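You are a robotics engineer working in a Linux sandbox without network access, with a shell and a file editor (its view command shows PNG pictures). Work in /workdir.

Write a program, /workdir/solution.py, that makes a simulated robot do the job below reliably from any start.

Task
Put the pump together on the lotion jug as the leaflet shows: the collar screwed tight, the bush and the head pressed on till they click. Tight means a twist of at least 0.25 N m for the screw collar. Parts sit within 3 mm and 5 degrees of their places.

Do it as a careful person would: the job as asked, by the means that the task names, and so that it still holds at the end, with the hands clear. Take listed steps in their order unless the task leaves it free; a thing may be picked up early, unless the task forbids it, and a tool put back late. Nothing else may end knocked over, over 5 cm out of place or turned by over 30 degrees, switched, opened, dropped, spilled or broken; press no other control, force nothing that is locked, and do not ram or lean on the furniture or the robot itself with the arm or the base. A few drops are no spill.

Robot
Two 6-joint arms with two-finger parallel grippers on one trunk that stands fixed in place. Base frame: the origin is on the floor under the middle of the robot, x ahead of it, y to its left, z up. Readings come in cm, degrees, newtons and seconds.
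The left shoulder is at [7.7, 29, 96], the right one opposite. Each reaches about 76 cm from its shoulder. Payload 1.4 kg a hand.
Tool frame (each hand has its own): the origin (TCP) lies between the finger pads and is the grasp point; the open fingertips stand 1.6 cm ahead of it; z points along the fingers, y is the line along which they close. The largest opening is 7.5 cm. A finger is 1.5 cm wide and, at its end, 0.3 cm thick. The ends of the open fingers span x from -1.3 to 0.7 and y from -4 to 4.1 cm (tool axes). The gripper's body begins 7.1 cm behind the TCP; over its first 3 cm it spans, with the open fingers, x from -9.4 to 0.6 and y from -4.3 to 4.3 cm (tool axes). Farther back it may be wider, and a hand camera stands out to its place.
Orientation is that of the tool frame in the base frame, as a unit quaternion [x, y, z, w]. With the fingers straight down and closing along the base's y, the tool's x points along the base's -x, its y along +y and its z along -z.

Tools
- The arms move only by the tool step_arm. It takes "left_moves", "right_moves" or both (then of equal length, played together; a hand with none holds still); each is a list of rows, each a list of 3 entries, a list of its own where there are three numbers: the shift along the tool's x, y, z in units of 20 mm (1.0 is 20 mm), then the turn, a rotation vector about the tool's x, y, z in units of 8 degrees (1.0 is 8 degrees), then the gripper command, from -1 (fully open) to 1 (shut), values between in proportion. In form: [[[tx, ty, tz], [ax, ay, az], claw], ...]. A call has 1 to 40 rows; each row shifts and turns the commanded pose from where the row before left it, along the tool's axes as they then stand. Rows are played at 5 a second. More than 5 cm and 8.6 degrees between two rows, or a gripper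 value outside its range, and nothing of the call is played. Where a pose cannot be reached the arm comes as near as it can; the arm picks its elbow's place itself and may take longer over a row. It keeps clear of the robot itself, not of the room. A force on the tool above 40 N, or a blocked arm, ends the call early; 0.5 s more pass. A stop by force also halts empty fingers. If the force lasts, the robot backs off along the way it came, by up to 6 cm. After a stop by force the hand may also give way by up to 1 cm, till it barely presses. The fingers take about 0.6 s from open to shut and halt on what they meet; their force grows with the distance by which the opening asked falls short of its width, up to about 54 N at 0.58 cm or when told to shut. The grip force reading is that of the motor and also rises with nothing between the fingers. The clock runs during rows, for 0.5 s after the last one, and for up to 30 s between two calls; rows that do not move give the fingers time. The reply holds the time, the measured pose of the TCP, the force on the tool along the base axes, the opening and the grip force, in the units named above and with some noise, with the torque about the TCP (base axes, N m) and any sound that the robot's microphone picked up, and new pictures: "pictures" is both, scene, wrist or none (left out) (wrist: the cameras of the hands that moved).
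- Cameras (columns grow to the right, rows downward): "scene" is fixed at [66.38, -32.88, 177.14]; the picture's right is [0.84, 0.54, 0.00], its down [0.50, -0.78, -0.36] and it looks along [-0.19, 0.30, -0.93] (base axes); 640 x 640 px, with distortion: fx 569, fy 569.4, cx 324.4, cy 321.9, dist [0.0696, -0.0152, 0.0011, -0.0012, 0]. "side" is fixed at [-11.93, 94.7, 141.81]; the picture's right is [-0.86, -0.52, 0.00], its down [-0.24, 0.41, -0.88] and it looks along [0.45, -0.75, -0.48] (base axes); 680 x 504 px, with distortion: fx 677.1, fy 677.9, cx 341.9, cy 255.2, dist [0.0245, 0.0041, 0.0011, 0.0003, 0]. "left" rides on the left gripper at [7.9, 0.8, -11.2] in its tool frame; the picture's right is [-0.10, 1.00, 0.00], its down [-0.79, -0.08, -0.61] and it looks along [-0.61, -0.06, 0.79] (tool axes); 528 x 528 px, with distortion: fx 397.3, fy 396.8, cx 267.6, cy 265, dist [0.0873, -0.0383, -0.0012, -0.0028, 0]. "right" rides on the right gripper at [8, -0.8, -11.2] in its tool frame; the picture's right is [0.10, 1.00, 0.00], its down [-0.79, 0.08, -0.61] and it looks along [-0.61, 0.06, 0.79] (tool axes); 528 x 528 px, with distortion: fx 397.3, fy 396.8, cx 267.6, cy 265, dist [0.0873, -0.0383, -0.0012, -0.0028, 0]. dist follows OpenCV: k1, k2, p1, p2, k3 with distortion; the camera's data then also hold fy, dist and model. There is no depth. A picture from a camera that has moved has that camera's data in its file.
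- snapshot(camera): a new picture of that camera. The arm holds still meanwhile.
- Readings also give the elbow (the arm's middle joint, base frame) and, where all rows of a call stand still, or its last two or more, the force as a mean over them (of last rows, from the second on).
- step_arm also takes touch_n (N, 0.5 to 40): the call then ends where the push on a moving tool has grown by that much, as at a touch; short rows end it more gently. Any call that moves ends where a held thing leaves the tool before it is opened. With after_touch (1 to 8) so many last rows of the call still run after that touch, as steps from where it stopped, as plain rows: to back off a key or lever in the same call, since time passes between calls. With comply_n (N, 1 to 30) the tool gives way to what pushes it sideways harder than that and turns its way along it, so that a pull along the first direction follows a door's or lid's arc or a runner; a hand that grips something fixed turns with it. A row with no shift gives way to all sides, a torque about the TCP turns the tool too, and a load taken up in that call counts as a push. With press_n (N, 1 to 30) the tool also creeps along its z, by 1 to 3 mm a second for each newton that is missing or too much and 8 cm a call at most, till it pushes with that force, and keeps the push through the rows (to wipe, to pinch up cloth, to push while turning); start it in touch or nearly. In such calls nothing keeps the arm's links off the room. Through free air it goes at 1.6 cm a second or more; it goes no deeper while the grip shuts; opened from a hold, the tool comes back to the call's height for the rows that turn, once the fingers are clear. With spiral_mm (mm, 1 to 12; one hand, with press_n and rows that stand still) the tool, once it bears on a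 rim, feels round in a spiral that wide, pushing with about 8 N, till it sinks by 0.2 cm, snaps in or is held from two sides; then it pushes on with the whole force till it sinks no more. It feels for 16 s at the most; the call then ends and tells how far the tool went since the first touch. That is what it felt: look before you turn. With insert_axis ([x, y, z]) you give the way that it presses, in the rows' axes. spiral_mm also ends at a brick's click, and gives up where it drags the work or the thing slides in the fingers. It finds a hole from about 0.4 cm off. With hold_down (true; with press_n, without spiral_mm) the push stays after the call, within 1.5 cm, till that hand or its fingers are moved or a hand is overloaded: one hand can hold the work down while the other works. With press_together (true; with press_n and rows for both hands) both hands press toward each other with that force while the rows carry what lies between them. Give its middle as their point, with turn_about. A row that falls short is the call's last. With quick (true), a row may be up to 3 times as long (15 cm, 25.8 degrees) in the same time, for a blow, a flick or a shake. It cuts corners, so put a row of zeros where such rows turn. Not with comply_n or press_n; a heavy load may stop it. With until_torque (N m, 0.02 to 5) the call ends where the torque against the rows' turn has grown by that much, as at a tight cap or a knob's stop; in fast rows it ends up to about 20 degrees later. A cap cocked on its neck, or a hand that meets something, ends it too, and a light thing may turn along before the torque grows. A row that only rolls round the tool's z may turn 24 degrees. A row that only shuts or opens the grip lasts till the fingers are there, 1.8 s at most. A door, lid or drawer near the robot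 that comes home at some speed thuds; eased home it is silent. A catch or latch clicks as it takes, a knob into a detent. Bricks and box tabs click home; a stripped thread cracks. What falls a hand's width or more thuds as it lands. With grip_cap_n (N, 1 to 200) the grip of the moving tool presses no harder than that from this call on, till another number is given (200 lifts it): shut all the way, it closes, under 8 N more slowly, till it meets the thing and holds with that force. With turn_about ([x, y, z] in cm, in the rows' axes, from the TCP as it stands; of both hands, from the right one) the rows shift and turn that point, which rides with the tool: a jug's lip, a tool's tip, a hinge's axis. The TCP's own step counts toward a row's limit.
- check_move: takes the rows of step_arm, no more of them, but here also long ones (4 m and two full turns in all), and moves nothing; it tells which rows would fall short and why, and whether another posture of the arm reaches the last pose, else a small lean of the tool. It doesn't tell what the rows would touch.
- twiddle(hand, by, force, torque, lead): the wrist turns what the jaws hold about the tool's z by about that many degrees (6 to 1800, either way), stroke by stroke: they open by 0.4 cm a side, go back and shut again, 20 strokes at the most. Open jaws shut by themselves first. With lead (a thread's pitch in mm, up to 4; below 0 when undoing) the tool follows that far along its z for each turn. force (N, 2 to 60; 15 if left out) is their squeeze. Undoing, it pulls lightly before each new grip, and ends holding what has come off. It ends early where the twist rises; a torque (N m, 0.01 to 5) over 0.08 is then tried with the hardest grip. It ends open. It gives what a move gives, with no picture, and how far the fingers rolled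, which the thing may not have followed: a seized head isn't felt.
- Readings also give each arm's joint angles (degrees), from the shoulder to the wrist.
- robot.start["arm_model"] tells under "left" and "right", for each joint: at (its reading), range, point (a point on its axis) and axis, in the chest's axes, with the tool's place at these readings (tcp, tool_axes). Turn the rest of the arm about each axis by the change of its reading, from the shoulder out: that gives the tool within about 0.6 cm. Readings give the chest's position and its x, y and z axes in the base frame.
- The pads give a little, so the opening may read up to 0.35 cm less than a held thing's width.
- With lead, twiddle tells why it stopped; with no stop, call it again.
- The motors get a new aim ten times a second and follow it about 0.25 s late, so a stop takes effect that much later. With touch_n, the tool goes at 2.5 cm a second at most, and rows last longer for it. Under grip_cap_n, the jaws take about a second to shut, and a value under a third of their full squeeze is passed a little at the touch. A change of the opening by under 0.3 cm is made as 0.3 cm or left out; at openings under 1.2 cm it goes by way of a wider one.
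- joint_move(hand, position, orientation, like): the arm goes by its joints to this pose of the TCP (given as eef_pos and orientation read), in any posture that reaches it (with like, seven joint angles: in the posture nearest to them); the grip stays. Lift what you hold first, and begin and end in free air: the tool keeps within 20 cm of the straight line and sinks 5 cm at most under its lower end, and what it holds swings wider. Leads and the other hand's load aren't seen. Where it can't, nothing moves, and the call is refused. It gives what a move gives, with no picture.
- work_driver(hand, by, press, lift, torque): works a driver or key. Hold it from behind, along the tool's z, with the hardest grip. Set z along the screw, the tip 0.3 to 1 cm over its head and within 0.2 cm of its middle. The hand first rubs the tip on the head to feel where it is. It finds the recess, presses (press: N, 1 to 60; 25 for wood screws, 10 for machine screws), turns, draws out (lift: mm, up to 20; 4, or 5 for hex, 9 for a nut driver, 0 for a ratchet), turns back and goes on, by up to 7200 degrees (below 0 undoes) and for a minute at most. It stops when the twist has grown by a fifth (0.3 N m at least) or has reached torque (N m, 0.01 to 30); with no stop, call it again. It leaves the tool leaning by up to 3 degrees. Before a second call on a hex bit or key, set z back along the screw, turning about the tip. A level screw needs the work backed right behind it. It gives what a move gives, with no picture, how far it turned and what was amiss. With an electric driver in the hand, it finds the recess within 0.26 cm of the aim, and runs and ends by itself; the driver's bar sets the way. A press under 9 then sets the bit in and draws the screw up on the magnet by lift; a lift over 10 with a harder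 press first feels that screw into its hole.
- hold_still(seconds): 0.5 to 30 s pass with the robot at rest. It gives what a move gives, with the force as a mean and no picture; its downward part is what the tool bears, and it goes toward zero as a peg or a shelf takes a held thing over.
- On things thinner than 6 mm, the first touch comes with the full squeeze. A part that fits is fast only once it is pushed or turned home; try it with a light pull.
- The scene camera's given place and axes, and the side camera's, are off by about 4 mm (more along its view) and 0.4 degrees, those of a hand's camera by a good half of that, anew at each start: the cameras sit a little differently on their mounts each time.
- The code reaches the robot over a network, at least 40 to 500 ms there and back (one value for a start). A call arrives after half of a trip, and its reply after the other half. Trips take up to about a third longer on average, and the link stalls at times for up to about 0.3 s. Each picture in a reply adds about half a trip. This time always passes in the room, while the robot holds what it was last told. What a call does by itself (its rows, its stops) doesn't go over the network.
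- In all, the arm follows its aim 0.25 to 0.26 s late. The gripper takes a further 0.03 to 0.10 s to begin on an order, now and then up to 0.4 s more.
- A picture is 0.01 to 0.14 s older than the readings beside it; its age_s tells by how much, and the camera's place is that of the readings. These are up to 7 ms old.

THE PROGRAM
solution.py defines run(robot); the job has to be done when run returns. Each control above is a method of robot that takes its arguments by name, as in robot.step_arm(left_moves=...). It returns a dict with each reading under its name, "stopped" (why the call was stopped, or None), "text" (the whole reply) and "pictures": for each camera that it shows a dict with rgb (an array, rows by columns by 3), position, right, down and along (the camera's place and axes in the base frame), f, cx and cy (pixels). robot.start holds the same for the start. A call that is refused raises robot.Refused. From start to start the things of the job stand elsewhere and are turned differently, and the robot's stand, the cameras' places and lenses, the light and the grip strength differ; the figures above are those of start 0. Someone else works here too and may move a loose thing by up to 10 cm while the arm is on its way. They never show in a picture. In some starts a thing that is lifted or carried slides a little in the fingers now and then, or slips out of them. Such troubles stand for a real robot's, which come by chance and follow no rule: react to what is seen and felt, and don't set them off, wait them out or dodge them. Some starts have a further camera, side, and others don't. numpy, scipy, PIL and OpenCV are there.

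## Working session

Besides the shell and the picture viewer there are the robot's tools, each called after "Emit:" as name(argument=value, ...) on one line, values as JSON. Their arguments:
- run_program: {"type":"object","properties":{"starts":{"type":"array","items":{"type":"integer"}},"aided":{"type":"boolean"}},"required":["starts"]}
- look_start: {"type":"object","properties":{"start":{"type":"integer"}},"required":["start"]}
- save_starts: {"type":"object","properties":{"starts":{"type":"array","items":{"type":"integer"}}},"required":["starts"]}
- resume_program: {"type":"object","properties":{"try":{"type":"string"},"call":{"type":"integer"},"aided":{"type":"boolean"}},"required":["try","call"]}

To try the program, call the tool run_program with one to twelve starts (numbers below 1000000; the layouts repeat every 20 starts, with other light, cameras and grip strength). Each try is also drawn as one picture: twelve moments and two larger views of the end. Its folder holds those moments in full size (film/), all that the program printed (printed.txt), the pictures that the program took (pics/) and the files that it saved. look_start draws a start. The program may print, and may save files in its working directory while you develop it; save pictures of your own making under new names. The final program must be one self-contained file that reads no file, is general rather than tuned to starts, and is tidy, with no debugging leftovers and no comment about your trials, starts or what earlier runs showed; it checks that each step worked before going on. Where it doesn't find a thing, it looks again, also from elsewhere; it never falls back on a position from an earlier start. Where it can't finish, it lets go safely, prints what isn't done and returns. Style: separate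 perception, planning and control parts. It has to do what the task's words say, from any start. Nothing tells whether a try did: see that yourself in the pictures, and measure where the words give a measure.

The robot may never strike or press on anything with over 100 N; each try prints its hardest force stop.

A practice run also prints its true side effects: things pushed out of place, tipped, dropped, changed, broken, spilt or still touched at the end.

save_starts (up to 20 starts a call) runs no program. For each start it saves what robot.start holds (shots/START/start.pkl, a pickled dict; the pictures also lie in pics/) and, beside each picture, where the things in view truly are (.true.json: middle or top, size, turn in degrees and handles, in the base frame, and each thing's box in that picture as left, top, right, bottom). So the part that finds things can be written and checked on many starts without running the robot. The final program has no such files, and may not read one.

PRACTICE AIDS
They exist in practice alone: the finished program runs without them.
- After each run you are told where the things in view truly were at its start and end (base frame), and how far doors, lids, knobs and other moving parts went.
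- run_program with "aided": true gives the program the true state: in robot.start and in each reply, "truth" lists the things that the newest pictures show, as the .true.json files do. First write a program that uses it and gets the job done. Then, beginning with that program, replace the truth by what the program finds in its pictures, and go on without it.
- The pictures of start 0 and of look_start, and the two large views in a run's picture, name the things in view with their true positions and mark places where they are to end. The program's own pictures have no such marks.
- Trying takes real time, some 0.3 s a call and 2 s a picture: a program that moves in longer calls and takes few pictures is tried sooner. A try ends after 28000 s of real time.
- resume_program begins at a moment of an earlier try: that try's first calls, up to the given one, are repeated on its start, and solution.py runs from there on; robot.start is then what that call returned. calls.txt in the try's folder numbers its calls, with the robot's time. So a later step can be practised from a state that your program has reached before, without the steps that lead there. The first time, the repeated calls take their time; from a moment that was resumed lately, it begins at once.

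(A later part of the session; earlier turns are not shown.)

```bash
cd /workdir; cat src/t_task.py
```

```text
# ======================================================================================
# The job 2: taking, carrying and fitting parts
# ======================================================================================

def take(cell, name, transfer):
    """Brings the fingers round a loose part, looking on the way, shuts them on it and lifts it."""
    scene, arm, planned = cell.scene, cell.arms[transfer.hand], cell.scene.pose(name)

    def grasp():
        return like(name, scene.pose(name), planned) @ inv(planned) @ transfer.take.tool

    def sighted(afresh):
        view, seen = observe(cell, arm.hand)
        support = view.supports.get(name, 0)
        if afresh and support < (0.55 if shiny(name) else 0.65) and find_part(view, name, beat=support + 0.08):
            seen[name] = True
        shift, turn = difference(name, scene.pose(name), planned)
        if seen[name] is False:
            scene.lose(name)
            raise Setback(f"the {name} is not where it was")
        if shift > 0.7 or turn > 8:
            raise Setback(f"the {name} does not lie as it seemed to")
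        return bool(seen[name])

    cell.park(other(arm.hand))
    arm.open(transfer.take.opening)
    arm.go_to(backed(grasp(), APPROACH))
    found = sighted(afresh=True)
    arm.glide(backed(grasp(), 1.8))
    if not sighted(afresh=not found) and not found:
        scene.lose(name)
        raise Setback(f"the {name} cannot be made out")
    arm.glide(grasp(), 0.2)
    sighted(afresh=False)
    if size(gap(arm.tool, grasp())[:3]) > 0.15:
        arm.glide(grasp(), 0.2)
    log("grasp error", gap(arm.tool, grasp()) * [1, 1, 1, 57, 57, 57])  #dev
    arm.shut(PARTS[name].squeeze)
    log("opening", arm.opening, transfer.hold.width)  #dev
    if not arm.grips(transfer.hold.width):
        raise Setback(f"the fingers did not shut on the {name}")
    scene.sounds.clear()
    scene.belief.attach(name, arm.hand)
    scene.belief.loosen(name, doubts(name, 0.15, 3))
    meant = inv(transfer.take.tool) @ planned
    scene.belief.constrain(arm.hand, name, lambda pose: (pose - meant)[1, 2:], (9 if PARTS[name].wall or PARTS[name].form == "ball" else DEG, 0.06))
    lift_clear(cell, arm, name)
    check_hold(cell, arm, name)


def lift_clear(cell, arm, name):
    """Lifts a held part off the table, or off the jug and all that is on it."""
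    scene = cell.scene
    on_jug = size((scene.pose(name) - scene.pose("jug"))[:2, 3]) < 4
    rise = clear_height(scene, name) - height_over_seat(scene, name) if on_jug else TABLE + 3.3 - lowest(name, scene.pose(name))
    if rise > 0.3:
        arm.glide(lifted(arm.tool, rise))


def check_hold(cell, arm, name):
    """Sees how the part lies in the fingers now."""
    scene = cell.scene
    scene.belief.loosen(name, scene.slack(name) / 100 + doubts(name, 0.02, 0.3))
    view, seen = observe(cell, arm.hand)
    if not seen[name]:
        scene.belief.loosen(name, 2 * scene.slack(name))
        seen[name] = view.measure(name)
    if not arm.holding() or seen[name] is False:
        raise Setback(f"the {name} is not in the fingers as it was")


def tool_for(scene, name, pose, near):
    """The pose of the tool, close to the one given, that brings the part that it holds to a pose."""
    held = scene.belief.poses[name]
    return like(name, pose, near @ held) @ inv(held)


def set_down(cell, name, transfer):
    """Lays a held part on the table."""
    scene, arm, pose = cell.scene, cell.arms[transfer.hand], transfer.target.pose
    cell.park(other(arm.hand))
    arm.go_to(tool_for(scene, name, lifted(pose, 3.0), transfer.leave.tool))
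    check_hold(cell, arm, name)
    arm.glide(tool_for(scene, name, lifted(pose, 1.0), arm.tool), 0.3)
    check_hold(cell, arm, name)
    arm.lower(tool_for(scene, name, lifted(pose, 0.05), arm.tool))
    arm.open(transfer.leave.opening)
    scene.belief.attach(name, None)
    scene.belief.loosen(name, doubts(name, 0.25, 4))
    arm.back_off()
    observe(cell, arm.hand)


def line_up(cell, arm, name, height):
    """Comes down to a height over the seat, again and again, until both cameras see the part on the axis."""
    scene, bias = cell.scene, np.zeros(3)
    for attempt in range(5):
        for extra, pace in ((1.0, 0.3), (0.0, 0.2)):
            arm.glide(frame(bias) @ tool_for(scene, name, lifted(seat_pose(scene, name), height + extra), arm.tool), pace)
        check_hold(cell, arm, name)
        observe(cell, other(arm.hand))
        off, turn = miss(scene, name), difference(name, scene.pose(name), seat_pose(scene, name))[1]
        log("miss", off, "turn", turn, "height", height_over_seat(scene, name) - height)  #dev
        if size(off) < PARTS[name].play * (1 + 0.25 * attempt) and turn < 2 + 0.5 * attempt:
            return
        bias += 0.5 * np.clip(off, -0.2, 0.2) * (attempt > 0)
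    raise Setback(f"the {name} does not line up")


def bring_down(cell, arm, name, height):
    """Lowers a part that is lined up. Where it binds, the hand eases it toward the middle."""
    scene = cell.scene
    touched = arm.lower(tool_for(scene, name, lifted(seat_pose(scene, name), height), arm.tool))
    for _ in range(3):
        log("down", touched, miss(scene, name), height_over_seat(scene, name) - height)  #dev
        if touched or height_over_seat(scene, name) < height + 0.6:
            break
        arm.ease(0.6 * np.clip(miss(scene, name), -0.3, 0.3))
    scene.jolt()
    check_hold(cell, arm, name)
    log("down at", height_over_seat(scene, name))  #dev
    if height_over_seat(scene, name) > PARTS[name].safe:
        raise Setback(f"the {name} met something on its way down")


def put_on(cell, name, transfer):
    """Carries a held part over the jug, lines it up, lowers it and lets go."""
    scene, arm, part, leave = cell.scene, cell.arms[transfer.hand], PARTS[name], transfer.leave
    last = max(part.meets + 0.35, leave.height)
    high, low = (tool_for(scene, name, lifted(seat_pose(scene, name), height), leave.tool)
                 for height in (max(clear_height(scene, name), last + 1.5), leave.height))
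    take_stations(cell, arm.hand, [high, low, backed(low, APPROACH)], mouth(scene, name))
    scene.belief.loosen(name, scene.slack(name) / 12)
    check_hold(cell, arm, name)
    observe(cell, other(arm.hand))
    line_up(cell, arm, name, last)
    if last > leave.height:
        bring_down(cell, arm, name, max(leave.height, part.waits - 0.15))
    if leave.height < part.waits:
        arm.shut(FIRMEST)
        arm.press_till_click()
    let_go(cell, arm, name, leave.opening)


def let_go(cell, arm, name, opening):
    """Opens the fingers over the jug, draws them back, and sees where the part has come to rest."""
    scene = cell.scene
    height = height_over_seat(scene, name)
    arm.open(opening)
    scene.lose(name)
    scene.jolt()
    arm.back_off()
    views = [observe(cell, hand)[0] for hand in HANDS]
    if not find_on_jug(views, name, poses_on_jug(scene, name, height, yaws=[0])) and PARTS[name].sunk:
        enter_seated(scene, name)


def check_rest(scene, name):
    """Sees to it that a part on the jug rests as it should; if not, it counts as loose again."""
    part, height = PARTS[name], height_over_seat(scene, name)
    turn = difference(name, scene.pose(name), seat_pose(scene, name))[1]
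    log("rests", name, "height", height, "miss", miss(scene, name), "turn", turn)  #dev
    if part.form != "ball" and (height > part.waits + 0.45 or size(miss(scene, name)) > 0.45
                                or turn > (3.8 if part.form == "keyed" else 8)):
        scene.belief.attach(name, None)
        raise Setback(f"the {name} does not sit right")


def press_home(cell, name):
    """Presses a part down with the fingertips until it clicks."""
    scene, spot, opening = cell.scene, np.array([0.6, 0, FINGERTIP]), PARTS[name].pressed_at

    def top():
        return apply(scene.pose(name), [0, 0, SHAPES[name].corners[:, 2].max()])

    def over(height):
        return frame(top() + height * UP, turn) @ frame(-spot)

    if "snap" in scene.sounds:
        return
    wide = opening and opening + 1.2
    hand, turn = plan_reach(scene, name, top(), spot, wide)
    arm = cell.arms[hand]
    arm.open(wide)
    take_stations(cell, hand, [backed(over(0.4), APPROACH), over(0)], top())
    for back, pace in ((1.2, 0.5), (0.0, 0.2)):
        observe(cell, hand)
        arm.glide(backed(over(0.4), back), pace)
    for each in HANDS:
        observe(cell, each)
    log("press error", gap(arm.tool, over(0.4))[:3])  #dev
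    if size(gap(arm.tool, over(0.4))[:2]) > 0.12:
        arm.glide(over(0.3), 0.2)
    arm.open(opening)
    start = arm.tool
    arm.press_till_click()
    arm.glide(lifted(start, 0.5), 0.3)
    arm.open(wide)
    scene.jolt()
    scene.belief.loosen(name, doubts(name, (0, 0, PARTS[name].waits), 1.5))
    arm.back_off()
    for each in HANDS:
        observe(cell, each)
    log("pressed", scene.sounds, height_over_seat(scene, name))  #dev
    if "snap" not in scene.sounds:
        raise Setback(f"the {name} has not clicked")


def screw_tight(cell, name):
    """Screws the collar down stroke by stroke, and then pulls it tight."""
    scene, spot, stroke, width = cell.scene, np.array([0, 0, 0.6]), 80 * DEG, PARTS[name].grips[0][1]

    def middle():
        return scene.pose(name)[:3, 3]

    def grip():
        return frame(middle() + 0.3 * UP, turn) @ frame(-spot)

    def arc(angle, drop=0.0):
        shares = np.linspace(0, 1, int(abs(angle) / (3 * DEG)) + 2)[1:]
        return [lifted(frame(middle()) @ spin(angle * share) @ frame(-middle()) @ arm.tool, -drop * share) for share in shares]

    hand, turn = plan_reach(scene, name, middle() - 0.4 * UP, spot, width + 1.6, stroke)
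    arm, jams = cell.arms[hand], 0
    swept = [frame(middle()) @ spin(-stroke * share) @ frame(-middle()) @ grip() for share in (0, 0.5, 1)]
    arm.open(width + 1.6)
    take_stations(cell, hand, [backed(grip(), APPROACH), *swept], middle())
    observe(cell, hand)
    for _ in range(20):
        arm.glide(grip(), 0.3)
        for each in HANDS:
            observe(cell, each)
        height = height_over_seat(scene, name)
        if size(gap(arm.tool, grip())[:3]) > 0.15:
            arm.glide(grip(), 0.2)
        arm.shut(FIRMEST)
        if not arm.grips(width):
            raise Setback(f"the fingers did not shut on the {name}")
        stopped = arm.trace(arc(-stroke, 0.16), until_torque=0.3)["stopped"]
        log("stroke", height, bool(stopped), "tilt", tilt(scene.pose(name)) / DEG)  #dev
        tight = stopped and height < 0.3 and any(arm.twist(arc(-degrees * DEG)) > TIGHT for degrees in np.arange(1.5, 8, 0.75))
        if stopped and height >= 0.3:
            jams += 1
            arm.trace(arc(turn_onto(UP, arm.tool[:3, 1], turn[:, 1]) + 20 * DEG * (jams > 1)), until_torque=0.6)
        arm.open(width + 1.6)
        scene.jolt()
        scene.belief.loosen(name, doubts(name, 0.08, 0.5))
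        if tight or jams > 3:
            break
        arm.follow(arm.waypoints(arc(turn_onto(UP, arm.tool[:3, 1], turn[:, 1]))))
    arm.back_off(APPROACH + 1)
    if not tight:
        raise Setback(f"the {name} does not come tight")


# ======================================================================================
# The job 3: the steps in their order, and what to do when one fails
# ======================================================================================

TIGHT = 0.48        # N m as read, which includes the wrist's friction


def recover(cell):
    """After a setback: notes what has left the fingers, and draws the hands back from what they were at."""
    scene = cell.scene
    for arm in cell.arms.values():
        with suppress(Setback):
            arm.rest()
            name = scene.held_by(arm.hand)
            if name and arm.holding():
                lift_clear(cell, arm, name)
                continue
            if name:
                scene.lose(name)
            if arm.claw == 1.0:
                arm.open(min(arm.opening + 1.2, WIDEST))
            if Room(scene, arm.hand).clearance(arm.tool, arm.opening) < 2.0 or name:
                arm.back_off()


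def finish(cell, name):
    check_rest(cell.scene, name)
    if PARTS[name].pressed_at is not None:
        press_home(cell, name)
    elif name == "collar":
        screw_tight(cell, name)


def fit_part(cell, name):
    """Takes a part from wherever it is to its place, one step at a time."""
    scene, tries_with_hold = cell.scene, 0
    for _ in range(20):
        try:
            if not scene.knows(name):
                search(cell, name)
            elif name in scene.assembly():
                return finish(cell, name)
            else:
                transfer = plan_move(scene, name, direct=tries_with_hold < 3)
                log(name, describe(transfer))  #dev
                if transfer.hand is None:
                    raise Impasse(f"there is no way to handle the {name} as it lies")
                tries_with_hold = 0 if scene.is_loose(name) else tries_with_hold + 1
                step = take if scene.is_loose(name) else put_on if isinstance(transfer.target, OnJug) else set_down
                step(cell, name, transfer)
        except Setback as setback:
            print(f"{name}: {setback}")
            log("SETBACK", name, setback)  #dev
            recover(cell)
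    raise Impasse(f"the {name} would not go into place")


def stand_down(cell):
    """Lays down what is held, and takes both hands away."""
    recover(cell)
    for hand, arm in cell.arms.items():
        with suppress(Setback):
            if name := cell.scene.held_by(hand):
                transfer = plan_move(cell.scene, name, direct=False)
                if transfer.hand:
                    set_down(cell, name, transfer)
    for hand in HANDS:
        with suppress(Setback):
            cell.park(hand)


def run(robot):
    cell, left_to_do = Cell(robot), list(PARTS)
    try:
        survey(cell)
        for name in PARTS:
            fit_part(cell, name)
            left_to_do.remove(name)
    except (Setback, Impasse) as trouble:
        print(f"Giving up: {trouble}.")
    stand_down(cell)
    print("Not fitted: " + ", ".join(left_to_do) if left_to_do else "The pump is together.")
```

```bash
cd /workdir; cat src/p_control.py
```

```text
# ======================================================================================
# Control: moving an arm and working its gripper
# ======================================================================================

PARKS = ((28, 45, 100), (12, 58, 104))      # places for the left hand; the right hand's are opposite
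FIRMEST = 54.0                              # N of grip


class Setback(Exception):
    """A move or a check has failed, and the step has to be taken up afresh."""


class Impasse(Exception):
    """The job cannot go on."""


class Arm:
    """One arm. Its rows lead each joint by as much as friction holds that joint back."""

    DEAD_BAND = np.array([0.16, 0.25, 0.22, 0.45, 0.42, 0.56]) * DEG

    def __init__(self, robot, scene, hand):
        self.robot, self.scene, self.hand, self.model = robot, scene, hand, scene.arms[hand]
        self.aim, self.claw, self.gripped = self.model.q, -1.0, 0.0

    @property
    def tool(self):
        return self.scene.pose(self.hand)

    @property
    def opening(self):
        return self.scene.openings[self.hand]

    def still(self, count):
        return [[[0.0] * 3, [0.0] * 3, self.claw]] * count

    def play(self, rows, **options):
        for first in range(0, len(rows), 40):
            try:
                reply = self.robot.step_arm(**{self.hand + "_moves": rows[first:first + 40]}, pictures="none", **options)
            except self.robot.Refused as refusal:
                raise Setback(f"a move was refused: {refusal}") from refusal
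            self.scene.note(reply)
            if "hand out of reach" in reply["text"]:
                self.aim = self.model.q
                raise Setback("the arm has fallen short of a pose")
            if reply["stopped"]:
                break
        if reply["stopped"] or "press_n" in options:
            self.aim = self.model.q
        return reply

    def rows(self, waypoints):
        """Rows that take the joints through the waypoints."""
        chain, q, rows = self.model.chain, self.model.q, []
        lead = self.aim - q
        for waypoint in waypoints:
            step = np.abs(chain.jacobian(q) * (waypoint - q))
            whole = gap(chain.pose(q), chain.pose(waypoint))
            count = max(np.linalg.norm(whole[:3]) / 2.5, np.linalg.norm(whole[3:]) / (5 * DEG), step[3:].max() / (4 * DEG))
            for following in np.linspace(q, waypoint, int(count) + 2)[1:]:
                pull = np.minimum(1, np.abs(following - q) / (0.25 * self.DEAD_BAND))
                lead = lead + pull * (np.sign(following - q) * self.DEAD_BAND - lead)
                change = inv(chain.pose(self.aim)) @ chain.pose(following + lead)
                q, self.aim = following, following + lead
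                rows.append([(change[:3, 3] / 2).tolist(), (rot_vector(change) / (8 * DEG)).tolist(), self.claw])
        return rows

    def waypoints(self, poses):
        q, room = self.model.solve(np.array([self.tool, *poses]))
        if room[1:].min() < min(room[0], 0) - 2 * DEG:
            raise Setback("a pose is out of reach")
        return q[1:] - q[0] + self.model.q

    def line(self, goal, pace):
        """Poses along a straight line to the goal, a pace apart."""
        step = gap(self.tool, goal)
        count = int(max(np.linalg.norm(step[:3]), 15 * np.linalg.norm(step[3:])) / pace) + 1
        return [nudge(self.tool, step * (k + 1) / count) for k in range(count)]

    def trace(self, poses, **options):
        """Moves through the poses, where meeting something is to be expected."""
        return self.play(self.rows(self.waypoints(poses)) + self.still(2), **options)

    def follow(self, waypoints):
        reply = self.play(self.rows(waypoints) + self.still(2))
        if reply["stopped"]:
            raise Setback(reply["stopped"])
        miss = waypoints[-1] - self.model.q
        self.aim = self.model.q + np.clip(self.aim - self.model.q - 0.3 * miss, -1.4 * self.DEAD_BAND, 1.4 * self.DEAD_BAND)

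    def glide(self, goal, pace=0.5):
        self.follow(self.waypoints(self.line(goal, pace)))

    def back_off(self, distance=APPROACH):
        """Draws the hand back along its fingers, as far as the arm can."""
        poses = np.array([self.tool, *self.line(backed(self.tool, distance), 0.5)])
        room = self.model.solve(poses)[1]
        poses = poses[np.cumsum(room < min(room[0], 0) - DEG) == 0]
        self.follow(self.waypoints(poses))

    def lower(self, goal):
        """Goes slowly down toward the goal. Tells whether a touch has stopped it."""
        return bool(self.trace(self.line(goal, 0.2), touch_n=10)["stopped"])

    def ease(self, shift):
        """Shifts the aim, and keeps whatever strain there is on the arm."""
        aim = self.model.chain.pose(self.aim)
        self.aim = self.model.chain.solve(frame(shift) @ aim)[0]
        self.play([[(aim[:3, :3].T @ shift / 2).tolist(), [0.0] * 3, self.claw]] + self.still(2))

    def press_down(self, force):
        self.play(self.still(10), press_n=force, insert_axis=(-self.tool[2, :3]).tolist())

    def press_till_click(self):
        """Presses straight down, harder each time, and then takes the push off."""
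        for force in (24, 28, 30):
            if "snap" not in self.scene.sounds:
                self.press_down(force)
        self.press_down(1)

    def twist(self, poses):
        """Strives for the poses from where the tool is. Gives the torque about the upright that resists."""
        torque = self.trace(poses)[self.hand + "_ft_torque"][2]
        log("twist", torque)  #dev
        return torque

    def rest(self):
        self.play(self.still(3))

    def travel(self, goal):
        """Goes to these joint angles by a free route."""
        if np.abs(goal - self.model.q).max() > 1.5 * DEG:
            self.follow(plan_route(self.scene, self.hand, goal))

    def go_to(self, tool):
        q, room = self.model.solve(tool)
        if room < -2 * DEG:
            raise Setback("a pose is out of reach")
        self.travel(q)

    def open(self, opening=WIDEST):
        self.claw = float(np.clip(1 - 2 * opening / WIDEST, -1, 1))
        self.play(self.still(3))

    def shut(self, squeeze):
        self.claw = 1.0
        self.play(self.still(6), grip_cap_n=squeeze)
        self.gripped = self.opening

    def grips(self, width):
        return max(width - 0.5, 0.4 * width) < self.opening < width + 0.3

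    def holding(self):
        return self.opening > max(self.gripped - 0.6, 0.45 * self.gripped)


class Cell:
    """The robot with its arms and cameras, and the scene as it knows it."""

    def __init__(self, robot):
        self.robot, self.scene = robot, Scene(robot.start)
        self.arms = {hand: Arm(robot, self.scene, hand) for hand in HANDS}

    def look(self, source):
        return View(self.scene, source, self.robot.snapshot(camera=source)["pictures"][source])

    def park(self, hand, spot=PARKS[0]):
        arm = self.arms[hand]
        spot = np.multiply(spot, [1, SIDES[HANDS.index(hand)], 1])
        if size(arm.tool[:3, 3] - spot) > 3:
            arm.go_to(frame(spot) @ pointing(0.45 * heading(spot - arm.model.chain.base), 10 * DEG))
```

```bash
cd /workdir; cat src/m_planner.py
```

```text
# ======================================================================================
# Planning: clearance, routes, grasps and viewpoints
# ======================================================================================

BITES = ((-0.2, 0.0), (-0.1, 0.45), (0.0, 0.8), (0.15, 1.05))       # x and z of the spot on the pads
TIP_BITES = ((0.35, 1.2), (0.5, 1.3))
STEEPEST_CANT = 0.85            # sine of the angle by which one finger may be above the other
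APPROACH = 5.0                  # how far back along the fingers a reach begins
CRUISE = 9.5                    # height over the table at which the hands travel, above any loose part
DEAREST, DETOUR = 9.0, 1.5      # the highest cost of a transfer, and the cost of laying a part down between two
FLIP = spin(np.pi, (1, 0, 0))


def thinned(points, spacing):
    return points[np.unique(np.round(points / spacing), axis=0, return_index=True)[1]]


def finger_points(shape):
    points = np.vstack([shape.corners, shape.edges[shape.creased, 0], shape.skin[:, 0]])
    near_tip = points[:, 2] > -1.5
    return np.vstack([shape.corners, thinned(points[near_tip], 0.45), thinned(points[~near_tip], 1.2)])


FINGER_POINTS = [finger_points(shape) for shape in FINGERS]
PALM_POINTS = thinned(np.vstack([PALM.edges[:, 0], PALM.skin[:, 0]]), 2.0)
CAMERA_POINTS = np.vstack([CAMERA_BODY.corners, CAMERA_BODY.edges[:, 0]])


def pad_points(opening):
    return np.vstack([points + [0, side * opening / 2, 0] for points, side in zip(FINGER_POINTS, SIDES)])


def bulk(scene, hand, q, opening):
    """Balls, as rows of x, y, z and radius, that cover an arm as the robot does in keeping its arms apart."""
    tool, joints, _ = scene.arms[hand].chain.links(q)
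    limbs = [(*point, 6.0) for a, b in zip(joints[1:3], joints[2:4]) for point in np.linspace(a, b, 5)[1:]]
    half = opening / 2
    balls = np.array([(-0.3, half, 0, 1.6), (-2, half + 0.5, -3.2, 2.8), (-4.4, 2, -8, 5.8)])
    balls = np.vstack([balls, balls * [1, -1, 1, 1], (-4.4, 0, -14, 5), (*scene.mounts[hand][:3, 3], 3.5)])
    balls[:, :3] = apply(tool, balls[:, :3])
    return np.vstack([limbs, (*joints[4], 6.5), balls])


class Room:
    """What one hand has to keep clear of: the things, and the other arm as it is or as it is going to be."""

    def __init__(self, scene, hand, without=(), other_bulk=None):
        self.scene, self.hand, self.other_bulk = scene, hand, other_bulk
        if other_bulk is None:
            self.other_bulk = bulk(scene, other(hand), scene.arms[other(hand)].q, scene.openings[other(hand)])
        self.solids = [(solid, inv(pose), apply(pose, solid.centre))
                       for shape, pose in scene.solids([*without, scene.held_by(hand)]) for solid in shape.solids]
        self.body = np.vstack([PALM_POINTS, apply(scene.mounts[hand], CAMERA_POINTS)])

    def arm_gap(self, q):
        mine, others = bulk(self.scene, self.hand, q, self.scene.openings[self.hand]), self.other_bulk
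        return float((np.linalg.norm(mine[:, None, :3] - others[:, :3], axis=2) - mine[:, 3:] - others[:, 3]).min())

    def distance(self, points, enough=3.0):
        nearest = min(enough, points[:, 2].min() - TABLE)
        low, high = points.min(0), points.max(0)
        for solid, back, centre in self.solids:
            if np.linalg.norm(centre - np.clip(centre, low, high)) < solid.radius + nearest:
                near = points[np.sum((points - centre) ** 2, 1) < (solid.radius + max(nearest, 0)) ** 2]
                if len(near):
                    nearest = min(nearest, solid.distance(apply(back, near)).min())
        return float(nearest)

    def clearance(self, tools, opening, load=np.zeros((0, 3)), enough=3.0):
        """The least gap around the hand, and what it carries, at these poses of the tool."""
        front = np.vstack([pad_points(opening), load])
        for tool in np.reshape(tools, (-1, 4, 4)):
            enough = self.distance(apply(tool, front), enough)
            enough = self.distance(apply(tool, self.body), enough + 0.3) - 0.3
        return enough


def plan_route(scene, hand, goal):
    """Joint waypoints to the goal: straight if that is free, else with the arm lifted between."""
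    arm, room, held = scene.arms[hand], Room(scene, hand), scene.held_by(hand)
    load = apply(scene.belief.poses[held], thinned(SHAPES[held].skin[:, 0], 0.9)) if held else np.zeros((0, 3))

    @cache
    def waypoint(end, lift):
        q = (arm.q, goal)[end] + np.array([0, -1, 0, 0.7, 0, 0]) * lift * DEG
        return np.clip(q, arm.chain.limits[0] + 2 * DEG, arm.chain.limits[1] - 2 * DEG) if lift else q

    @cache
    def free(a, b):
        way = np.linspace(waypoint(*a), waypoint(*b), int(np.abs(waypoint(*b) - waypoint(*a)).max() / (3 * DEG)) + 2)
        tools = list(map(arm.pose_at, way))
        height = min(apply(tool, np.vstack([load, FINGERTIP * UP]))[:, 2].min() for tool in tools) - TABLE
        high_enough = 2.0 + 0.25 * (height - CRUISE) if a[0] != b[0] else np.inf
        return min(room.clearance(tools, scene.openings[hand], load), *map(room.arm_gap, way), high_enough)

    ends = [free((end, 0), (end, 0)) for end in (0, 1)]
    best = (-np.inf, None)
    for first, last in sorted(product((0, 5, 11, 19, 30), repeat=2), key=lambda lifts: sum(lifts) + max(lifts)):
        stops = [(0, 0), (0, first), (1, last), (1, 0)]
        wanted = [0.7 * ends[0], min(2.0, 0.7 * ends[0] + first, 0.7 * ends[1] + last), 0.7 * ends[1]]
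        spare = min(free(a, b) - min(want, want / 0.7) for a, b, want in zip(stops, stops[1:], wanted))
        if spare > best[0]:
            best = (spare, [waypoint(*stop) for stop in dict.fromkeys(stops)][1:])
        if spare > -0.02:
            break
    return best[1]


@dataclass
class Hold:
    """A way to hold a part: the tool in the part's frame, short of the part's own symmetry."""
    tool: np.ndarray
    width: float
    cost: float


@cache
def holds(name):
    part, found = PARTS[name], []
    if part.form == "ball":
        return [Hold(frame([-x, 0, -z]), part.grips[0][1], 0.1 * z + 4 * max(x - 0.15, 0)) for x, z in BITES + TIP_BITES]
    arounds = [a for a in range(-180, 180, 15) if min(abs(a), 180 - abs(a)) < part.sway] if part.form == "keyed" else [0]
    options = product(enumerate(part.grips), arounds, range(-150, 151, 10), BITES, {part.wall, -part.wall})
    for (rank, (height, width)), around, lean, (x, z), y in options:
        tool = frame([0, 0, height]) @ pointing(around * DEG, lean * DEG) @ frame([-x, y, -z])
        if (part.shape.distance(apply(tool, pad_points(width + 0.3))).min() > 0.06
                and PALM.distance(apply(inv(tool), part.shape.corners)).min() > 0.3):
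            found.append(Hold(tool, width, 0.4 * rank + 0.4 * z + 0.3 * abs(np.sin(around * DEG))))
    for side, around in product(SIDES, range(10)) if part.flange else ():
        height, radius, thickness = part.flange
        tool = spin(around * DEG) @ frame([0, 0, height]) @ spin(side * np.pi / 2, (1, 0, 0))
        found.append(Hold(backed(tool, FINGERTIP + radius), thickness, 1.8))
    return found


@cache
def symmetries(name):
    """The changes of a part's frame that leave it the same."""
    part, azimuths = PARTS[name], np.arange(0, 360, 10) * DEG
    if part.form == "ball":
        return np.array([spin(azimuth) @ spin(cant * DEG, (1, 0, 0)) @ pointing(0, lean * DEG)
                         for azimuth, cant, lean in product(azimuths, (0, 18, -18, 30, -30), range(0, 61, 10))])
    same = [spin(azimuth) for azimuth in azimuths] if part.form == "round" else [np.eye(4)]
    return np.array(same + [FLIP @ T for T in same if part.reversible])


def like(name, pose, reference):
    """Of the poses that leave a part the same, the one nearest to the reference."""
    part = PARTS[name]
    if part.form == "ball":
        return frame(pose[:3, 3], reference[:3, :3])
    if part.reversible and pose[:3, 2] @ reference[:3, 2] < 0:
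        pose = pose @ FLIP
    if part.form == "round":
        return frame(pose[:3, 3], rot_between(reference[:3, 2], pose[:3, 2]) @ reference[:3, :3])
    return pose


def difference(name, pose, reference):
    """How far a part is from a reference pose, in cm and in degrees."""
    step = gap(like(name, pose, reference), reference)
    return size(step[:3]), size(step[3:]) / DEG


def lifted(tools, height):
    return frame([0, 0, height]) @ tools


def backed(tools, distance):
    return tools @ frame([0, 0, -distance])


def lowest(name, pose):
    return apply(pose, SHAPES[name].corners)[:, 2].min()


def posture_cost(arm, tools, others):
    """How awkward the tool's poses are for the arm, given the other poses that go with each."""
    q, room = arm.solve(tools)
    for poses in others:
        room = np.minimum(room, arm.solve(poses)[1])
    cost = (2.0 * np.maximum(1 - room / (14 * DEG), 0) ** 2 + 0.15 * q[..., 5] ** 2 + 0.5 * (q[..., 4] - np.pi / 2) ** 2
            + 8.0 * tools[..., 2, 1] ** 2)
    return np.where((room > 1.5 * DEG) & (np.abs(tools[..., 2, 1]) < STEEPEST_CANT), cost, np.inf)


def tightness_cost(clearance, wanted):
    return 1.5 * max(1 - clearance / wanted, 0) ** 2 + 12 * max(0.08 - clearance, 0)


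@dataclass
class Stance:
    """Where the tool is as the fingers shut or open, and how wide they are to be when open."""
    tool: np.ndarray
    opening: float
    cost: float
    height: float = 0.0


class Site:
    """A place where a part is to be taken or left; all its holds are rated roughly, the best of them closely."""

    def __init__(self, scene, hand, name, pose, ways):
        self.part, self.holds, self.pose = PARTS[name], ways, pose
        self.room = Room(scene, hand, [name])
        pose = frame(pose[:3, 3]) if self.part.form == "ball" else pose
        self.tools = (pose @ symmetries(name))[None] @ np.array([hold.tool for hold in ways])[:, None]
        self.rough = np.full(self.tools.shape[:2], np.inf)
        likely = (self.tools[..., 2, 2] < 0.15) & (np.abs(self.tools[..., 2, 1]) < STEEPEST_CANT)
        self.rough[likely] = self.rate_roughly(scene.arms[hand], self.tools[likely])
        self.known = {}

    def stance(self, index):
        if index not in self.known:
            best = Stance(None, 0, np.inf)
            for k in np.argsort(self.rough[index]):
                if self.rough[index, k] >= best.cost:
                    break
                stance = self.rate_closely(self.tools[index, k], self.holds[index])
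                stance.cost += self.rough[index, k]
                best = min(best, stance, key=lambda each: each.cost)
            self.known[index] = best
        return self.known[index]


class OnTable(Site):
    CORNERS = np.array([(0.67, 0, 1.46, 1), (-0.41, 0, 1.46, 1), (-1.55, 0, 0.3, 1), (9.6, 0, -11.2, 1), (-9.5, 0, -4.8, 1)])

    def rate_roughly(self, arm, tools):
        lowest = (tools[:, 2] @ self.CORNERS.T).min(1)
        cost = posture_cost(arm, tools, [lifted(tools, 2.5), backed(tools, APPROACH)]) + 1.2 * (1 + tools[:, 2, 2])
        return np.where(lowest > TABLE - 0.05, cost, np.inf)

    def rate_closely(self, tool, hold):
        stances = []
        for slack, cost in ((1.5, 0.0), (0.8, 0.5)):
            opening = min(hold.width + slack, WIDEST)
            clearance = self.room.clearance([tool, backed(tool, 1.5), backed(tool, APPROACH)], opening, enough=0.5)
            clearance = min(clearance, self.room.clearance(tool, hold.width, enough=0.5))
            stances.append(Stance(tool, opening, cost + tightness_cost(clearance, 0.45)))
            if clearance > 0.25:
                break
        return min(stances, key=lambda stance: stance.cost)


class OnJug(Site):
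    def __init__(self, scene, hand, name, ways):
        self.top, self.side = clear_height(scene, name), SIDES[HANDS.index(hand)]
        super().__init__(scene, hand, name, seat_pose(scene, name), ways)

    def rate_roughly(self, arm, tools):
        low = lifted(tools, self.part.let_go[0])
        cost = posture_cost(arm, low, [lifted(tools, self.top), backed(low, APPROACH)])
        crossing = np.maximum(self.side * tools[:, 1, 2], 0)
        return cost + 1.5 * (np.arccos(-tools[:, 2, 2]) - 20 * DEG) ** 2 + 12 * crossing ** 2

    def rate_closely(self, tool, hold):
        stances, opening = [], min(hold.width + 1.0, WIDEST)
        for rank, height in enumerate(self.part.let_go):
            pose = lifted(tool, height)
            clearance = min(self.room.clearance(pose, width, enough=0.3) for width in (hold.width, opening))
            stances.append(Stance(tool, opening, 0.25 * rank + tightness_cost(clearance, 0.25), height))
            if clearance > 0.2:
                break
        return min(stances, key=lambda stance: stance.cost)


class InHand:
    """Stands in for the site of a part that is held already."""

    def __init__(self, scene, hand, name):
        pose = scene.belief.poses[name]
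        self.holds = [Hold(frame(-pose[:3, 3]) if PARTS[name].form == "ball" else inv(pose), scene.openings[hand] + 0.1, 0.0)]
        self.rough = np.zeros((1, 1))

    def stance(self, index):
        return Stance(None, 0, 0.0)


@dataclass
class Transfer:
    hand: str = None
    hold: Hold = None
    take: Stance = None
    leave: Stance = None
    target: Site = None
    cost: float = np.inf


def rough_costs(source, target):
    return np.array([hold.cost for hold in source.holds]) + source.rough.min(1) + target.rough.min(1)


def plan_transfer(hand, source, target, limit=DEAREST):
    """The best way for a hand to take a part from one site to another."""
    rough, best = rough_costs(source, target), Transfer(cost=limit)
    for index in np.argsort(rough):
        if rough[index] >= best.cost:
            break
        hold, take = source.holds[index], source.stance(index)
        if hold.cost + take.cost + target.rough[index].min() < best.cost:
            leave = target.stance(index)
            best = cheapest([best, Transfer(hand, hold, take, leave, target, hold.cost + take.cost + leave.cost)])
    return best


def cheapest(options):
    return min(options, key=lambda option: option.cost)


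def mouth(scene, name):
    """The middle of the top of the thing that centres a part."""
    onto = PARTS[name].onto
    return apply(scene.pose(onto), [0, 0, SHAPES[onto].corners[:, 2].max()])


def seat_pose(scene, name):
    """Where a part is to end: upright over the neck, its front toward the label."""
    pose = scene.pose("jug") @ frame([0, 0, PARTS[name].seat]) @ spin(np.pi)
    pose[:2, 3] = mouth(scene, name)[:2]
    return pose


def height_over_seat(scene, name):
    return scene.pose(name)[2, 3] - seat_pose(scene, name)[2, 3]


def miss(scene, name):
    """The level shift that brings a part's axis into the middle of the mouth that it has to pass."""
    pose, middle = like(name, scene.pose(name), np.eye(4)), mouth(scene, name)
    return middle - pose[:3, 3] - pose[:3, 2] * (middle[2] - pose[2, 3]) / pose[2, 2]


def clear_height(scene, name):
    """How high over its seat a part has to be, to pass over all that is fitted."""
    top = max(apply(scene.pose(each), SHAPES[each].corners)[:, 2].max() for each in scene.assembly() if each != name)
    return max(top - lowest(name, seat_pose(scene, name)) + 1.5, PARTS[name].let_go[-1] + 1.0)


def free_spots(scene, name):
    """For each hand, a level spot with room all round and within easy reach."""
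    grid = table_grid((scene.front_edge() + 9, 62), (-46, 46), 1.0).reshape(-1, 3)
    grid[:, 2] = scene.support(grid)
    room = np.full(len(grid), SHAPES[name].radius + 3.5)
    for thing in scene.things([name]):
        local = apply(inv(scene.pose(thing)), grid + [0, 0, 0.3])
        if thing in BOARDS:
            room = np.minimum(room, 2.0 + np.abs(np.abs(local[:, :2]).max(1) - 12.75))
        room = np.min([room] + [solid.distance(local) for solid in SHAPES[thing].solids[thing in BOARDS:]], axis=0)
    return [grid[np.argmax(room - 0.1 * np.linalg.norm(grid[:, :2] - [38, 20 * side], axis=1))] for side in SIDES]


def plan_relay(scene, name, sources, seats, limit):
    """The best way to lay a part down elsewhere, so that it can be fitted from there."""
    options, others = [], scene.solids([name])
    for spot, rest in product(free_spots(scene, name), list(resting_poses(name))):
        pose = frame(spot) @ rest
        points = apply(pose, SHAPES[name].corners) + [0, 0, 0.35]
        if all(shape.distance(apply(inv(place), points)).min() > 0.3 for shape, place in others):
            sites = {hand: OnTable(scene, hand, name, pose, holds(name)) for hand in HANDS}
            onward = min(DEAREST + tilt(pose), *(rough_costs(sites[hand], seats[hand]).min() for hand in HANDS))
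            for hand, source in sources.items():
                target = OnTable(scene, hand, name, pose, source.holds) if isinstance(source, InHand) else sites[hand]
                options.append((rough_costs(source, target).min() + onward, hand, pose))
    best = Transfer(cost=limit)
    for rough, hand, pose in sorted(options, key=lambda option: option[0])[:25]:
        if rough + DETOUR < best.cost:
            first = plan_transfer(hand, sources[hand], OnTable(scene, hand, name, pose, sources[hand].holds))
            onward = cheapest(plan_transfer(each, OnTable(scene, each, name, pose, holds(name)), seats[each]) for each in HANDS)
            first.cost += DETOUR + onward.cost + (tilt(pose) if onward.hand is None else 0)
            best = cheapest([best, first]) if first.hand else best
    return best


def plan_move(scene, name, direct=True):
    """The next transfer of a part: onto the jug if that is easy enough, else to a better place on the table."""
    holder = scene.belief.parents[name]
    sources = ({holder: InHand(scene, holder, name)} if holder else
               {hand: OnTable(scene, hand, name, scene.pose(name), holds(name)) for hand in HANDS})
    best = Transfer()
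    if direct:
        best = cheapest(plan_transfer(hand, source, OnJug(scene, hand, name, source.holds)) for hand, source in sources.items())
    if best.cost > 5.0:
        seats = {hand: OnJug(scene, hand, name, holds(name)) for hand in HANDS}
        relay = plan_relay(scene, name, sources, seats, best.cost if best.hand else np.inf)
        best = relay if relay.hand else best
    return best


def plan_reach(scene, name, point, spot, opening, sweep=0.0):
    """The hand, and the turn of its tool, that best brings a spot of the tool to a point over the jug.

    The tool has to be able to turn clockwise by the sweep from there.
    """
    best = (np.inf, None, None)
    for hand in HANDS:
        arm, room = scene.arms[hand], Room(scene, hand, [name])
        ahead = heading(point - arm.chain.base) + sweep / 2
        options = np.array(list(product(np.arange(-40, 41, 10), np.arange(10, 51, 5)))) * DEG
        tools = np.array([[frame(point) @ pointing(ahead + turn - part * sweep, lean) @ frame(-np.array(spot))
                           for part in (0, 0.5, 1)] for turn, lean in options])
        costs = posture_cost(arm, tools, [backed(tools, APPROACH)]).max(1) + 3 * options[:, 1] ** 2
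        for index in np.argsort(costs):
            if costs[index] < best[0]:
                cost = costs[index] + tightness_cost(room.clearance(tools[index], opening, enough=0.6), 0.6)
                best = (cost, hand, tools[index, 0, :3, :3]) if cost < best[0] else best
    return best[1:]


def plan_view(scene, hand, point, distance, lean=25, swing=0, other_bulk=None):
    """Joint angles from which the hand's camera has the point in the free part of its picture.

    The hand comes from its shoulder's side, swung round by so many degrees.
    """
    arm, room = scene.arms[hand], Room(scene, hand, other_bulk=other_bulk)
    azimuth = heading(point - arm.chain.base) + swing * DEG
    options = np.array(list(product(range(-90, 91, 10), range(-5, 61, 5), (1, 1.15, 1.35, 1.7, 2.2)))) * [DEG, DEG, distance]
    spot = scene.mounts[hand][:3, :3] @ unit([0, -0.3, 1])
    tools = np.array([frame(point) @ pointing(azimuth + turn, slant) @ frame(-scene.mounts[hand][:3, 3] - far * spot)
                      for turn, slant, far in options])
    costs = (posture_cost(arm, tools, []) + 3 * options[:, 0] ** 2 + 3 * (options[:, 1] - lean * DEG) ** 2
             + 2 * (options[:, 2] / distance - 1))
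    for index in np.argsort(costs)[:np.isfinite(costs).sum()]:
        q = arm.solve(tools[index])[0]
        if room.arm_gap(q) > 1.8 and room.clearance(tools[index], scene.openings[hand]) > 2.0:
            return q
    return None
```

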